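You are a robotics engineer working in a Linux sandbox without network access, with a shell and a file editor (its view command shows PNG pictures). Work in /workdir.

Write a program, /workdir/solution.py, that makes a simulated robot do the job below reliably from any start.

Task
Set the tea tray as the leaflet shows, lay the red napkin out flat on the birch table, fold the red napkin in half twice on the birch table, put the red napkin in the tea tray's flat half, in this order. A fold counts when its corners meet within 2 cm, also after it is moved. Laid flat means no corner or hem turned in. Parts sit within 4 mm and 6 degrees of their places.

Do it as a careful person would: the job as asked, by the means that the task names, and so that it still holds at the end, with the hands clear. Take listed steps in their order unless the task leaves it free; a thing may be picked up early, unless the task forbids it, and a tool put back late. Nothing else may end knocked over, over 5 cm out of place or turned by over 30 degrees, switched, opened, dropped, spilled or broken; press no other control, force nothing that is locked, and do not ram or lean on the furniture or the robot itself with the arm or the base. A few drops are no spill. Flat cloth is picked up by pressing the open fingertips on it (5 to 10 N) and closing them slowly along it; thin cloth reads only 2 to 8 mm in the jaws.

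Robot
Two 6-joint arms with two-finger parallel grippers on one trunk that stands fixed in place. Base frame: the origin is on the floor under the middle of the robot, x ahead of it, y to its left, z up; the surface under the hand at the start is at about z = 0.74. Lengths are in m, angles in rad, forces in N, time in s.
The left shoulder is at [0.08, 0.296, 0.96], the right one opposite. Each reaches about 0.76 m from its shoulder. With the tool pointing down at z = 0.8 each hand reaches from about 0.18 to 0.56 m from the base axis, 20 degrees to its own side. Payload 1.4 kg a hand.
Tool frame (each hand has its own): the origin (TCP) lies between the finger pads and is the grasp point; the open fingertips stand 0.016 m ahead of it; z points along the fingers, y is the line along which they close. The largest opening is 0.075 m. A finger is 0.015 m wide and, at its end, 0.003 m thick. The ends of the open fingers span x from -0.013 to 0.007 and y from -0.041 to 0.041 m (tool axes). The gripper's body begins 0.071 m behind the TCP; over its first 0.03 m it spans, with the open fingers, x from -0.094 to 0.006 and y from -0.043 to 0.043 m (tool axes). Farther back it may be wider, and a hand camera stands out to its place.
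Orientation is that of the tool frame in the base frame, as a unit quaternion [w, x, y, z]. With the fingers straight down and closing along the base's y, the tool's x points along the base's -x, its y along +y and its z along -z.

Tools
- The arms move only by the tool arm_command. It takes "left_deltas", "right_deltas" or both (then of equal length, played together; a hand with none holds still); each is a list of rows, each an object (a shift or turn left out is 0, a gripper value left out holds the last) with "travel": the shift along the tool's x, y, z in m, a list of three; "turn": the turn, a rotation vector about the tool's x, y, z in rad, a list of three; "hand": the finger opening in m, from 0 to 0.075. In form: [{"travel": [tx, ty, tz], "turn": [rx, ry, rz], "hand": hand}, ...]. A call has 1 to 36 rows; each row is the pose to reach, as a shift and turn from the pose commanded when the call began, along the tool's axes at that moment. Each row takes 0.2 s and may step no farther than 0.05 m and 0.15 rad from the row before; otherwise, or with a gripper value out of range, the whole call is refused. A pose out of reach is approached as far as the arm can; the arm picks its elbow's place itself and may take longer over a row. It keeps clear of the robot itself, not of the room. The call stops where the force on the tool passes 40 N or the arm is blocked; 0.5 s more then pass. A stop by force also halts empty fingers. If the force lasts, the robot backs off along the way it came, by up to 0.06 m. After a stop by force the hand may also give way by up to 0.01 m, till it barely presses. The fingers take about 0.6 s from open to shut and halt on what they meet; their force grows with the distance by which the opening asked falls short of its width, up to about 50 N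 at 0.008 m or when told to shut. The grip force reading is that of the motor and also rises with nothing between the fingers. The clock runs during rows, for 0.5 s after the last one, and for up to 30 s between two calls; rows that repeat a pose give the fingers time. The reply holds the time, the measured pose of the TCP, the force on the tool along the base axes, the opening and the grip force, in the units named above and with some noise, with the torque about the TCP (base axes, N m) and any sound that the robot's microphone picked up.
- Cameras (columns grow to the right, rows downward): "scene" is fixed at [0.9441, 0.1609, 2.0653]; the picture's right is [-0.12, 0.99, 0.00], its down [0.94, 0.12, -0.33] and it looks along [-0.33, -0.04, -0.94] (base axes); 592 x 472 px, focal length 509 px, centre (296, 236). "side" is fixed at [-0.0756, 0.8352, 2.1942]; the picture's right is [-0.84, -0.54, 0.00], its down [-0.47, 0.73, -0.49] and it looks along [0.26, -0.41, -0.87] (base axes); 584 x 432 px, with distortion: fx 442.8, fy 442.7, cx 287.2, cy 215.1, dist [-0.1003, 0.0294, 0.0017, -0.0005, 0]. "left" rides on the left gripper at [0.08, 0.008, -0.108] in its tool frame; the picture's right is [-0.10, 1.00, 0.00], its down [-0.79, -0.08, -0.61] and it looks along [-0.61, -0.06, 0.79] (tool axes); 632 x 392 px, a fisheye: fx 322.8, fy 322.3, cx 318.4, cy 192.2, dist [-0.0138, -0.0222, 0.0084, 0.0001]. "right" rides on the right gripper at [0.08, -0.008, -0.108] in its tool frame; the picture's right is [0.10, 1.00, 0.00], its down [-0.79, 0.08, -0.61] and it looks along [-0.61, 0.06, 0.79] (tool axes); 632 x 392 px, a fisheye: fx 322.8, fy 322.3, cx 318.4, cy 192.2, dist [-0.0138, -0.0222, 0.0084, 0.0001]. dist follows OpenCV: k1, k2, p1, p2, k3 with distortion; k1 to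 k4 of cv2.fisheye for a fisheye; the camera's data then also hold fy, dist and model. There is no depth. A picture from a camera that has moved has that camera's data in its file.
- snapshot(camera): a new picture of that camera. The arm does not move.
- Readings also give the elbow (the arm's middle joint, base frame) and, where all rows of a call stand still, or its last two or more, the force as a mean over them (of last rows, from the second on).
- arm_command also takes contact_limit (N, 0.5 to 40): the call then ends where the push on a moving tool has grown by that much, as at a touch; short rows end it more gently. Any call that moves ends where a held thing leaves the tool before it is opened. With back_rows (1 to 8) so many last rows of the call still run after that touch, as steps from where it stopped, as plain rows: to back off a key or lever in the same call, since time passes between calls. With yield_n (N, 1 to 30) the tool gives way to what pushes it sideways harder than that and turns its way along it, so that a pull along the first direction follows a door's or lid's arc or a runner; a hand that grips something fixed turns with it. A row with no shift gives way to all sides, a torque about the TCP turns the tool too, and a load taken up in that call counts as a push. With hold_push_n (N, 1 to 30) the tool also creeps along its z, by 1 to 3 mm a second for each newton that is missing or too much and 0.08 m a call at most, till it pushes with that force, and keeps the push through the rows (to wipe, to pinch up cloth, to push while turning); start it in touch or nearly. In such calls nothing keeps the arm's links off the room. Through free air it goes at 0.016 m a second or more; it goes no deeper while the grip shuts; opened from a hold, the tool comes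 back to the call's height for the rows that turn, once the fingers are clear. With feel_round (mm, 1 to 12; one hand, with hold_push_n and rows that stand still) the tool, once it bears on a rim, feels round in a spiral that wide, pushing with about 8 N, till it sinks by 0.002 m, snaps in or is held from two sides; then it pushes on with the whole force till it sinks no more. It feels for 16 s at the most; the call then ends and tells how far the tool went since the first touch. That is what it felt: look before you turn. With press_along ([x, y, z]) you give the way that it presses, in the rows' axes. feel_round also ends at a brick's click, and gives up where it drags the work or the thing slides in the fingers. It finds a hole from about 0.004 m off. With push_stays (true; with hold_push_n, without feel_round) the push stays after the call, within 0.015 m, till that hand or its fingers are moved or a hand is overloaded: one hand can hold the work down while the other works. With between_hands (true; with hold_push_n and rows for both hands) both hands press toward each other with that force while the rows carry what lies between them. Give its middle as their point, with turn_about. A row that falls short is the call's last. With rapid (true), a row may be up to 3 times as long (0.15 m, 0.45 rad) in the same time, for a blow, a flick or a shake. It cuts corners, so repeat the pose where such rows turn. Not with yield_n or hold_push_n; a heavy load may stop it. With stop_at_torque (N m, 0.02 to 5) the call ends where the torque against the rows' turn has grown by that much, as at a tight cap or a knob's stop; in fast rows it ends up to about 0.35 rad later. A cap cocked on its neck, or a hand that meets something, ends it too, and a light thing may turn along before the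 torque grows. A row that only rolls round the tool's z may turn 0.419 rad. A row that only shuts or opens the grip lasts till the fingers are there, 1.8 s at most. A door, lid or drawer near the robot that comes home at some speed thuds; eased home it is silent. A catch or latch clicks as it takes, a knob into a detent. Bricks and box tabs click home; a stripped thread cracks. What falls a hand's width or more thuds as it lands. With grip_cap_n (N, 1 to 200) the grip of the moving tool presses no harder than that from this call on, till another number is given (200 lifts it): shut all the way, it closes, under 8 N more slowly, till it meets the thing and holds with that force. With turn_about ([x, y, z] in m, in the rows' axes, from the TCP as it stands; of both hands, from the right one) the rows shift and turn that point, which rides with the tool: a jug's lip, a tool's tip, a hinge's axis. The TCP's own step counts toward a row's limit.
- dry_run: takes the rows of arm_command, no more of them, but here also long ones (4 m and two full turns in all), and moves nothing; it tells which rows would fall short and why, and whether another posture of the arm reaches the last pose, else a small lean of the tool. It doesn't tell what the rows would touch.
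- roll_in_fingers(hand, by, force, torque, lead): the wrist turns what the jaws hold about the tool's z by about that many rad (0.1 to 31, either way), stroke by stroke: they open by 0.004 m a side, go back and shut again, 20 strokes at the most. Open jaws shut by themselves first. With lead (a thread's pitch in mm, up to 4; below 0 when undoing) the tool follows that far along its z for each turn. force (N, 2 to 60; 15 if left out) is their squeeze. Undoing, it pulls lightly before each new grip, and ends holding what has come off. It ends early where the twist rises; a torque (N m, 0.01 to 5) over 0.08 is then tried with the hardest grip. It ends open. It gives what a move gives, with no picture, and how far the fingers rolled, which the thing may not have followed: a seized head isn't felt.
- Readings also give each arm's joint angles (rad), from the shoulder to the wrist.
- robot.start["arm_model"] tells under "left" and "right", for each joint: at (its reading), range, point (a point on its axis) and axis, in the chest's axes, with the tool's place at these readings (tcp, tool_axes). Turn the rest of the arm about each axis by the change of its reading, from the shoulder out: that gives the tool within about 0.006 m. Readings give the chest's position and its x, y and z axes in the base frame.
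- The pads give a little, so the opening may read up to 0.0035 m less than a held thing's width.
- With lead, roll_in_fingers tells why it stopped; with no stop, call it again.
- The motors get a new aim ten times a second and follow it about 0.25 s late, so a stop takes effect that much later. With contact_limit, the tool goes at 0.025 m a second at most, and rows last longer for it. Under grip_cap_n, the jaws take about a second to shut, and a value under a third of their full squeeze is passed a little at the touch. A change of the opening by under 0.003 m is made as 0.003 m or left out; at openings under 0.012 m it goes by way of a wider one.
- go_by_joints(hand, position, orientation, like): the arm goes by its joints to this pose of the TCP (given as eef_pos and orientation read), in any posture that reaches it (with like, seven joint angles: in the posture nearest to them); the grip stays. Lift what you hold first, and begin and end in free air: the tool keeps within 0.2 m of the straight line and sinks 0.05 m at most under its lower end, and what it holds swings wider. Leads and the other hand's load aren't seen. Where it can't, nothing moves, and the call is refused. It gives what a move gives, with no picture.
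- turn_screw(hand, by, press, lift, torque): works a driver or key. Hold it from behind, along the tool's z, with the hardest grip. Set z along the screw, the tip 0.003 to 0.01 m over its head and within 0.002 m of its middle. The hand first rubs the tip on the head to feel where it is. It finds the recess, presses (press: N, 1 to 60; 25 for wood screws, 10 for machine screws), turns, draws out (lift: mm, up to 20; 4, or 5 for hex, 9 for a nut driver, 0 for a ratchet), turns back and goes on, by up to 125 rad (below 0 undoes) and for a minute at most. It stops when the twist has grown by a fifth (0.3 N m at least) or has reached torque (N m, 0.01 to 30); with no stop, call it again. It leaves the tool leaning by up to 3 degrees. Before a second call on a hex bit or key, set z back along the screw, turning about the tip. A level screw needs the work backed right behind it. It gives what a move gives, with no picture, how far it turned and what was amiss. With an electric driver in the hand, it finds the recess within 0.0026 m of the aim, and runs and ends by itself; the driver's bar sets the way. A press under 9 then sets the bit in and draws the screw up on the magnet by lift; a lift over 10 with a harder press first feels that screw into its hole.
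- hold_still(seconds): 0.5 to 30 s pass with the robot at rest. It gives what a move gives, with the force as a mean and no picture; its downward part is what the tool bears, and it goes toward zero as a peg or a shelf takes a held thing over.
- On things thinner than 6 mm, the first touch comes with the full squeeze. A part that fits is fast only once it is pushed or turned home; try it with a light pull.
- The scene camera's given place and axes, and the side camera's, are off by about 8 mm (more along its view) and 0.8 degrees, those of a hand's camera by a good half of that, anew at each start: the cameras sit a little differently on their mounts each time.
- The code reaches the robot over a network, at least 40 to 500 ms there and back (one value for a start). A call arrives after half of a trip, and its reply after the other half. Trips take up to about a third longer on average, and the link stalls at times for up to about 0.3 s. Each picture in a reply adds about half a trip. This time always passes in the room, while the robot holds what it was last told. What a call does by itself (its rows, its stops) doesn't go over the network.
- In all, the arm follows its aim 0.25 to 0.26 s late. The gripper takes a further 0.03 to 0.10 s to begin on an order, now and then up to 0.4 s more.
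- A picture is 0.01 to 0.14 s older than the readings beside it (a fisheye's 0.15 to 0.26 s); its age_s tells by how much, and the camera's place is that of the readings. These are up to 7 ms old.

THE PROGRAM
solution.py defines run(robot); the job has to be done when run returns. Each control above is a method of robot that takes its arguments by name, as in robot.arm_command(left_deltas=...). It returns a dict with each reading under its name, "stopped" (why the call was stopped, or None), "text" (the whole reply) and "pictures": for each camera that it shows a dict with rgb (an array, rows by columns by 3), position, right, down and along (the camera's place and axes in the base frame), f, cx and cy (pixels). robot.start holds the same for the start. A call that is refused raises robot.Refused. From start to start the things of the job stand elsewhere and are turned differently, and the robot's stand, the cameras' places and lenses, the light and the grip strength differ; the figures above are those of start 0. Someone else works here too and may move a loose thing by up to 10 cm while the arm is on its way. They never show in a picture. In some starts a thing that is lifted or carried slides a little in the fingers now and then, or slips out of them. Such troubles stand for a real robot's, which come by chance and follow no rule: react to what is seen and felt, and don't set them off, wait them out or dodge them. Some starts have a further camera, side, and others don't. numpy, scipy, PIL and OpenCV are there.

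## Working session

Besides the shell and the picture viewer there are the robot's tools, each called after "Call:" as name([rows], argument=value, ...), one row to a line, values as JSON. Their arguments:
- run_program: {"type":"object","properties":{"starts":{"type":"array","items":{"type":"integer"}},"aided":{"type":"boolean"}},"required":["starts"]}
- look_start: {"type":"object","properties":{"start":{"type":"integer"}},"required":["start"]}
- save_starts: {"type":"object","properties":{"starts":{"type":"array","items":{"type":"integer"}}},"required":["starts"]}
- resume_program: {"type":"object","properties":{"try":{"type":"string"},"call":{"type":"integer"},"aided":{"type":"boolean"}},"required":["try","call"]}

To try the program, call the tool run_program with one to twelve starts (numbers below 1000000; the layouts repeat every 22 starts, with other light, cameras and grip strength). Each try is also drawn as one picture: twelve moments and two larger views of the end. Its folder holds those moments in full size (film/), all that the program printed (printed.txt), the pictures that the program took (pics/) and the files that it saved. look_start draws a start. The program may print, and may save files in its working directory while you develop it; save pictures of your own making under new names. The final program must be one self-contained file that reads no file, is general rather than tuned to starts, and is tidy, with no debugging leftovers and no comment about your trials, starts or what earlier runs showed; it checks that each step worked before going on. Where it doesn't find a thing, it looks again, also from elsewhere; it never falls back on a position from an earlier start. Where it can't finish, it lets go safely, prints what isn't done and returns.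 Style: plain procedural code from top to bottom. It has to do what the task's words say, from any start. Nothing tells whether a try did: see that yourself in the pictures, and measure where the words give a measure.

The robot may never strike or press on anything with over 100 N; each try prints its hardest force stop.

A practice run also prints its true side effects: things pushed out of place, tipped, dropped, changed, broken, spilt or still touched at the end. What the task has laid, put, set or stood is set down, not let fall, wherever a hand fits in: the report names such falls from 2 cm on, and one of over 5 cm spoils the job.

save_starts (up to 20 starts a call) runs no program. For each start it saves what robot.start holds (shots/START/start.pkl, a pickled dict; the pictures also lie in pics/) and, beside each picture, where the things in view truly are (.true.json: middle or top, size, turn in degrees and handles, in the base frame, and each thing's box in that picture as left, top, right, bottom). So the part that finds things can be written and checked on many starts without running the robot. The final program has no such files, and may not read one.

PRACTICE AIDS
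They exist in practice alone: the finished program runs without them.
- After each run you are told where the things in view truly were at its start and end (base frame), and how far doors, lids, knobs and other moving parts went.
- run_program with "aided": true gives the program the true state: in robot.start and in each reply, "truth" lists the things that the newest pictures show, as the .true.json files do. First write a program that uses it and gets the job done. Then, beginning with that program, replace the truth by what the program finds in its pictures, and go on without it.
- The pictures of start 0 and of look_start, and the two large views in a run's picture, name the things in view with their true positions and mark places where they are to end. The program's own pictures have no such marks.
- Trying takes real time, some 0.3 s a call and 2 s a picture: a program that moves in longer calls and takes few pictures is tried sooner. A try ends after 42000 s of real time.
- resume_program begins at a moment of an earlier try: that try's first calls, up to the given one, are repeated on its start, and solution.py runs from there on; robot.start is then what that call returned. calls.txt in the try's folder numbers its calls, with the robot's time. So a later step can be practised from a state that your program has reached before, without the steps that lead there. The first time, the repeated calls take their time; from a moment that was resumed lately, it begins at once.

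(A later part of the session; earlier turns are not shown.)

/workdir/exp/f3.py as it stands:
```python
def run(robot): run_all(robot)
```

View /workdir/v/b.png

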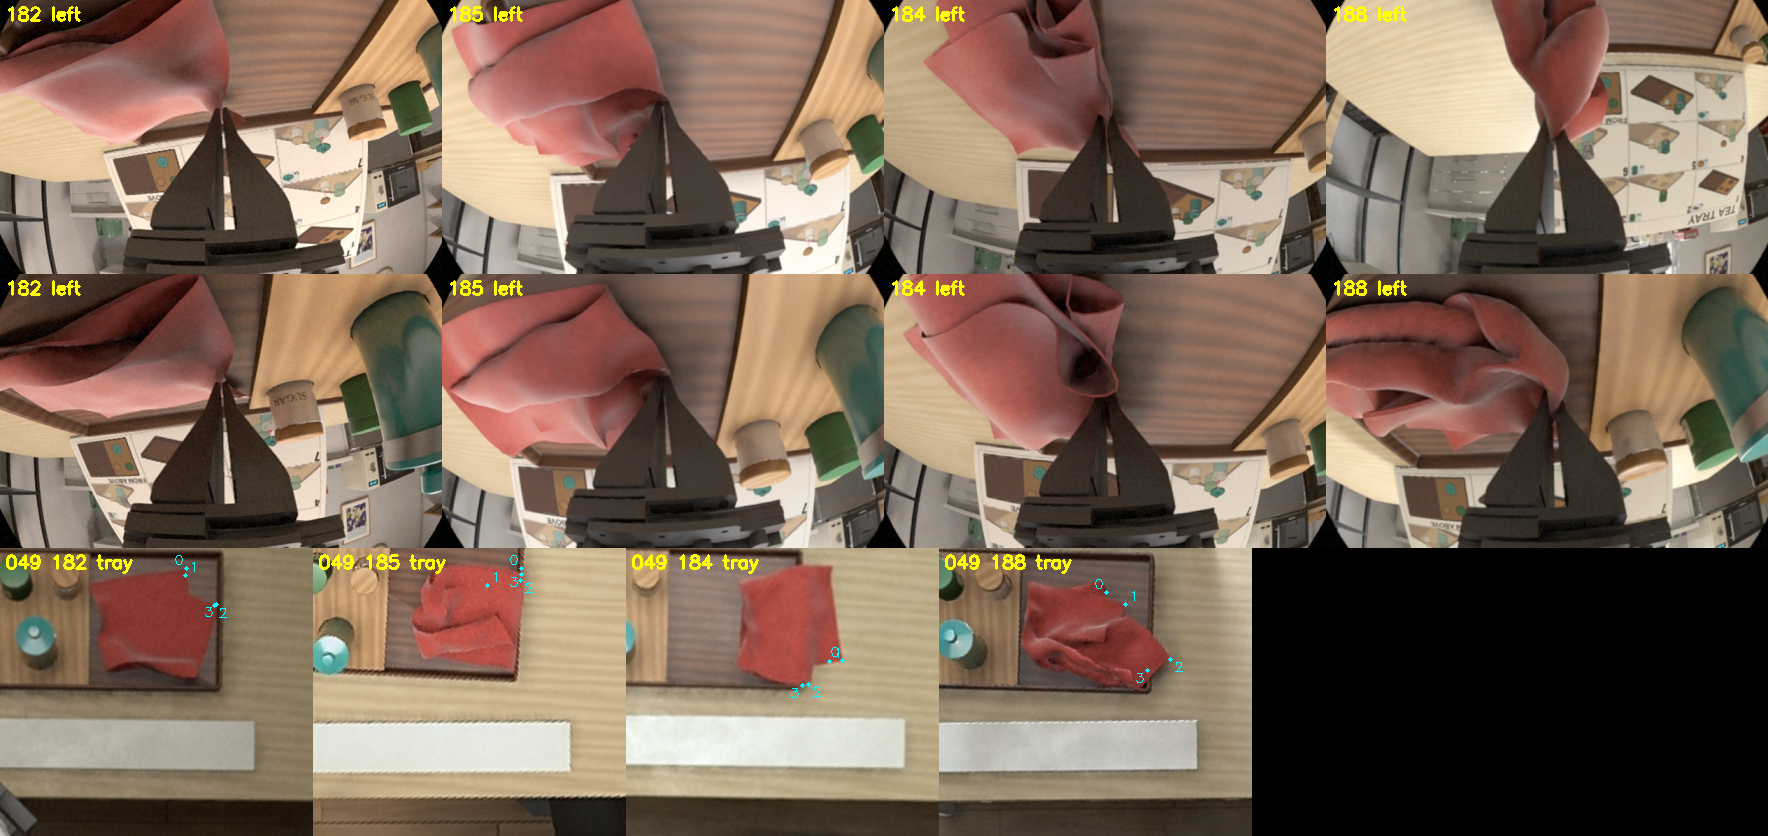

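```bash
cd /workdir && wc -l src/*.py src_dev.py exp/f1.py exp/f3.py
```

```text
   281 src/a_base.py
   272 src/b_vision.py
   246 src/c_room.py
   587 src/d_parts.py
   128 src/e_cloth.py
   333 src/f_hands.py
   207 src/g_lay.py
   119 src/h_fold.py
    51 src_dev.py
    36 exp/f1.py
     1 exp/f3.py
  2261 total
```

```bash
cd /workdir && cat src/a_base.py
```

```text
"""Set the tea tray, lay the napkin flat, fold it twice and put it in the tray.

Poses are 4 x 4 matrices in the base frame; lengths are in metres and angles in radians.
The dict `w` holds all that the program knows about the robot and the room.
"""
import cv2
import numpy as np
from scipy.optimize import least_squares
from scipy.spatial.distance import cdist
from scipy.spatial.transform import Rotation

HANDS = ("left", "right")
JOINTS = [0, 1, 3, 4, 5, 6]            # the readings list a seventh joint, which is rigid
TABLE_Z = 0.74
OPEN = 0.075
TIP = 0.016                            # the fingertips stand this far ahead of the TCP
UP = np.array([0.0, 0.0, 1.0])
DEG = np.pi / 180


# ---------------------------------------------------------------- geometry

def unit(v):
    v = np.asarray(v, float)
    return v / np.maximum(np.linalg.norm(v, axis=-1, keepdims=True), 1e-12)


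def rot(v):
    """Rotation matrix of a rotation vector."""
    x, y, z = v
    angle = np.sqrt(x * x + y * y + z * z) + 1e-12
    k = np.array([[0, -z, y], [z, 0, -x], [-y, x, 0]]) / angle
    return np.eye(3) + np.sin(angle) * k + (1 - np.cos(angle)) * k @ k


def rotvec(matrix):
    return Rotation.from_matrix(matrix).as_rotvec()


def pose(position=(0, 0, 0), turn=np.eye(3)):
    matrix = np.eye(4)
    matrix[:3, :3], matrix[:3, 3] = turn, position
    return matrix


def small_motion(x):
    return pose(x[:3], rot(x[3:6]))


def on_table(place):
    """Pose of a thing that lies on the table at (x, y, yaw)."""
    return pose((place[0], place[1], TABLE_Z), rot((0, 0, place[2])))


def inverse(matrix):
    return pose(-matrix[:3, :3].T @ matrix[:3, 3], matrix[:3, :3].T)


def apply(matrix, points):
    return np.asarray(points, float) @ matrix[:3, :3].T + matrix[:3, 3]


def shifted(matrix, by):
    return pose(matrix[:3, 3] + by, matrix[:3, :3])


def tool(azimuth, lean):
    """Tool axes: level fingers that point down, leaned by `lean` toward `azimuth`."""
    return rot((0, 0, azimuth)) @ rot((0, -lean, 0)) @ np.diag([-1.0, 1.0, -1.0])


def between(a, b, share):
    turn = rot(share * rotvec(b[:3, :3] @ a[:3, :3].T))
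    return pose(a[:3, 3] + share * (b[:3, 3] - a[:3, 3]), turn @ a[:3, :3])


def apart(a, b):
    """Distance and angle between two poses."""
    return np.linalg.norm(a[:3, 3] - b[:3, 3]), np.linalg.norm(rotvec(a[:3, :3] @ b[:3, :3].T))


# ---------------------------------------------------------------- the arms' kinematics

def forward(arm, q):
    """Tool pose and the joints' places for joint angles q."""
    turn, shift, places = np.eye(3), np.zeros(3), []
    for point, axis, angle in zip(arm["points"], arm["axes"], q - arm["at"]):
        places.append(turn @ point + shift)
        step = rot(turn @ axis * angle)
        turn, shift = step @ turn, step @ (shift - places[-1]) + places[-1]
    return pose(shift, turn) @ arm["tool"], np.array(places)


def make_arm(start, hand):
    """Link lengths and joint directions, from the model that the robot gives of itself."""
    model, chest = start["arm_model"][hand], np.array(start["chest position"])
    arm = {"points": np.array(model["point"])[JOINTS] + chest, "axes": unit(np.array(model["axis"])[JOINTS]),
           "at": np.array(model["at"])[JOINTS], "range": np.array(model["range"])[JOINTS],
           "tool": pose(model["tcp"] + chest, Rotation.from_matrix(np.transpose(model["tool_axes"])).as_matrix())}
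    square = np.array([0, 0, np.pi / 2, 0, np.pi / 2, 0])
    tip, places = forward(arm, square)
    axes = [rotvec(forward(arm, square + step)[0][:3, :3] @ tip[:3, :3].T) for step in np.eye(6)]
    wrist = np.array([places[4, 0], places[0, 1], places[5, 2]])
    fore = places[3] - places[2]
    arm.update(base=places[0], shoulder=places[1] - places[0], upper=places[2, 2] - places[1, 2],
               fore=np.hypot(fore[0], fore[2]), crank=np.arctan2(fore[2], fore[0]), link=wrist[0] - places[3, 0],
               wrist=apply(inverse(tip), wrist), signs=np.sign([axes[0][2], axes[4][2], axes[5][0]]))
    return arm


def solve_joints(arm, target):
    """Joint angles for a tool pose, or for each of many. Out of reach, the elbow's bend comes out below zero."""
    wrist = np.moveaxis(target[..., :3, :3] @ arm["wrist"] + target[..., :3, 3] - arm["base"], -1, 0)
    swing = np.arctan2(wrist[1], wrist[0])
    x, y, z = np.moveaxis(target[..., :3, 1:3], (-2, -1), (0, 1))
    x, y = np.cos(swing) * x + np.sin(swing) * y, np.cos(swing) * y - np.sin(swing) * x
    pitch, yaw = np.arctan2(-z[1], x[1]), np.arcsin(np.clip(y[1], -1, 1))
    roll = np.arctan2(np.sin(pitch) * x[0] + np.cos(pitch) * z[0],
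                      np.cos(yaw) * y[0] - np.sin(yaw) * (np.cos(pitch) * x[0] - np.sin(pitch) * z[0]))
    out = np.hypot(wrist[0], wrist[1]) - arm["shoulder"][0] - arm["link"] * np.cos(pitch)
    high = wrist[2] - arm["shoulder"][2] + arm["link"] * np.sin(pitch)
    cosine = (out ** 2 + high ** 2 - arm["upper"] ** 2 - arm["fore"] ** 2) / (2 * arm["upper"] * arm["fore"])
    bend = np.arccos(np.clip(cosine, -1, 1))
    lift = np.arctan2(out, high) - np.arctan2(arm["fore"] * np.sin(bend), arm["upper"] + arm["fore"] * np.cos(bend))
    elbow = bend + arm["crank"]
    return np.stack([arm["signs"][0] * swing, lift, elbow - np.maximum(cosine - 1, 0), pitch - lift - elbow + np.pi / 2,
                     np.pi / 2 + arm["signs"][1] * yaw, arm["signs"][2] * roll], -1)


# Per arm: joint offsets (6), sag of the three lifting joints (3), the base's seat (6), the camera's seat (6).
ARM_SIGMA = np.r_[[0.05] * 6, [0.04] * 3, [0.006] * 3, [0.012] * 3, 0.0035, 0.0035, 0.006, [0.006] * 3]


def base_seat(arm, errors):
    return pose(arm["base"]) @ small_motion(errors[9:15]) @ pose(-arm["base"])


def correction(arm, errors, q):
    """The motion that takes the tool from where it is read to where it is."""
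    read, places = forward(arm, q)
    levers = np.linalg.norm(apply(read, (-0.04, 0, -0.15))[:2] - places[1:4, :2], axis=1) - (0.3, 0.3, 0.06)
    offsets = errors[:6] + np.r_[0, errors[6:9] * levers * 3, 0, 0]
    return base_seat(arm, errors) @ forward(arm, q + offsets)[0] @ inverse(read)


def best_correction(w, hand, q):
    """The same, with what the hand's last picture added."""
    return w["local"][hand] @ correction(w["arms"][hand], w["errors"][hand], q)


def as_read(w, hand, target):
    """The pose that the arm will read when its tool truly is at `target`."""
    read = target
    for _ in range(3):
        read = inverse(best_correction(w, hand, solve_joints(w["arms"][hand], read))) @ target
    return read


def joint_room(w, hand, target):
    """How far the arm is from being stretched out and its joints from their ends (below 0: out of reach)."""
    arm, errors = w["arms"][hand], w["errors"][hand]
    q = solve_joints(arm, inverse(base_seat(arm, errors)) @ target)
    bend = q[..., 2] - arm["crank"] - max(errors[2], 0)
    ends = np.minimum(q - errors[:6] - arm["range"][:, 0], arm["range"][:, 1] - q + errors[:6]).min(-1)
    return np.minimum(ends, 0.98 - np.cos(np.maximum(bend, 0)) + np.minimum(bend, 0))


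def joints_now(w, hand):
    return np.array(w["reading"][hand + "_joint angles"])[JOINTS]


def read_pose(w, hand):
    s, x, y, z = w["reading"][hand + "_orientation"]
    return pose(w["reading"][hand + "_eef_pos"], Rotation.from_quat([x, y, z, s]).as_matrix())


def hand_pose(w, hand):
    return best_correction(w, hand, joints_now(w, hand)) @ read_pose(w, hand)


def opening(w, hand):
    return w["reading"][hand + "_width"]


# ---------------------------------------------------------------- moving

def play(w, paths, grips=None, **options):
    """Run rows of tool poses, one list per hand; `grips` holds an opening, or one per row. True if all ran."""
    count = max(len(path) for path in paths.values())
    for first in range(0, count, 36):
        rows = {}
        for hand, path in paths.items():
            rows[hand + "_deltas"] = []
            origin = inverse(w["commanded"][hand])
            for index in range(first, min(first + 36, count)):
                w["commanded"][hand] = as_read(w, hand, path[min(index, len(path) - 1)])
                step = origin @ w["commanded"][hand]
                row = {"travel": step[:3, 3].tolist(), "turn": rotvec(step[:3, :3]).tolist()}
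                if grips and hand in grips:
                    row["hand"] = float(np.clip(np.broadcast_to(grips[hand], count)[index], 0, OPEN))
                rows[hand + "_deltas"].append(row)
        w["reading"] = w["robot"].arm_command(**rows, **options)
        cut_short = bool(w["reading"]["stopped"]) or "out of reach" in w["reading"]["text"]
        if cut_short or "hold_push_n" in options:
            for hand in paths:
                w["commanded"][hand] = read_pose(w, hand)
        if cut_short:
            return False
    return True


def aim(w, hand):
    """Where the tool has been told to be."""
    commanded = w["commanded"][hand]
    return best_correction(w, hand, solve_joints(w["arms"][hand], commanded)) @ commanded


def rows_along(routes, speed):
    """Rows that lead each hand through its list of poses, in step, with a soft start and end."""
    legs = [max(max(apart(a, b)[0] / speed, apart(a, b)[1] / min(0.6, 5 * speed)) for a, b in pairs) + 1e-6
            for pairs in zip(*[zip(route, route[1:]) for route in routes.values()])]
    marks = np.r_[0, np.cumsum(legs)]
    count = int(np.ceil(marks[-1] / 0.2))
    pace = np.r_[0.5, np.ones(count - 1), 0.5] if count > 1 else np.ones(1)
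    steps = np.interp(np.cumsum(pace) / pace.sum() * marks[-1], marks, np.arange(len(marks)))
    legs = np.minimum(steps.astype(int), len(legs) - 1)
    return {hand: [between(route[leg], route[leg + 1], step - leg) for step, leg in zip(steps, legs)]
            for hand, route in routes.items()}


def move_hands(w, routes, speed=0.2, grips=None, rest=0, **options):
    """Move one or both hands through their lists of poses."""
    paths = rows_along({hand: [aim(w, hand)] + list(route) for hand, route in routes.items()}, speed)
    return play(w, {hand: path + path[-1:] * rest for hand, path in paths.items()}, grips, **options)


def move(w, hand, *route, speed=0.2, grip=None, rest=0, **options):
    return move_hands(w, {hand: route}, speed, None if grip is None else {hand: grip}, rest, **options)


def come_to_rest(w):
    """Wait till the soft joints have stopped creeping."""
    for _ in range(5):
        before = [read_pose(w, hand) for hand in HANDS]
        w["reading"] = w["robot"].hold_still(seconds=0.5)
        if max(apart(a, read_pose(w, hand))[0] for a, hand in zip(before, HANDS)) < 0.0003:
            break


def sink_to(w, hand, target, **options):
    """Go down to a pose and rest there. Friction leaves the joints off their aim, by the same amount after each
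    such descent, so from here on the reading is taken for the aim."""
    done = move(w, hand, target, speed=0.04, **options)
    come_to_rest(w)
    w["commanded"][hand] = read_pose(w, hand)
    print("    sunk", np.round((hand_pose(w, hand)[:3, 3] - target[:3, 3]) * 1000, 1))  #DBG
    return done


def come_down(w, hand, target, grip=None):
    """Reach a pose in free air from above, with every joint coming from the same side as the last time."""
    aside = 0.008 * unit(np.cross(UP, target[:3, 3] - w["arms"][hand]["base"]))
    move(w, hand, shifted(target, 0.012 * UP + aside), shifted(target, 0.012 * UP), speed=0.06, grip=grip)
    return sink_to(w, hand, target)


def set_grip(w, hand, width, rows=2, **options):
    return play(w, {hand: [aim(w, hand)] * rows}, {hand: width}, **options)


def make_world(robot):
    w = {"robot": robot, "reading": robot.start, "arms": {hand: make_arm(robot.start, hand) for hand in HANDS},
         "errors": {hand: np.zeros(len(ARM_SIGMA)) for hand in HANDS},
         "local": {hand: np.eye(4) for hand in HANDS}, "parts": {}, "set": [], "held": {},
         "chance": np.random.default_rng(0),
         "fixed": [name for name in robot.start["pictures"] if name not in HANDS]}
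    w["errors"].update({name: np.zeros(6) for name in w["fixed"]})
    w["commanded"] = {hand: read_pose(w, hand) for hand in HANDS}
    w["mounts"] = {hand: inverse(read_pose(w, hand)) @ stated_pose(robot.start["pictures"][hand]) for hand in HANDS}
    return w
```

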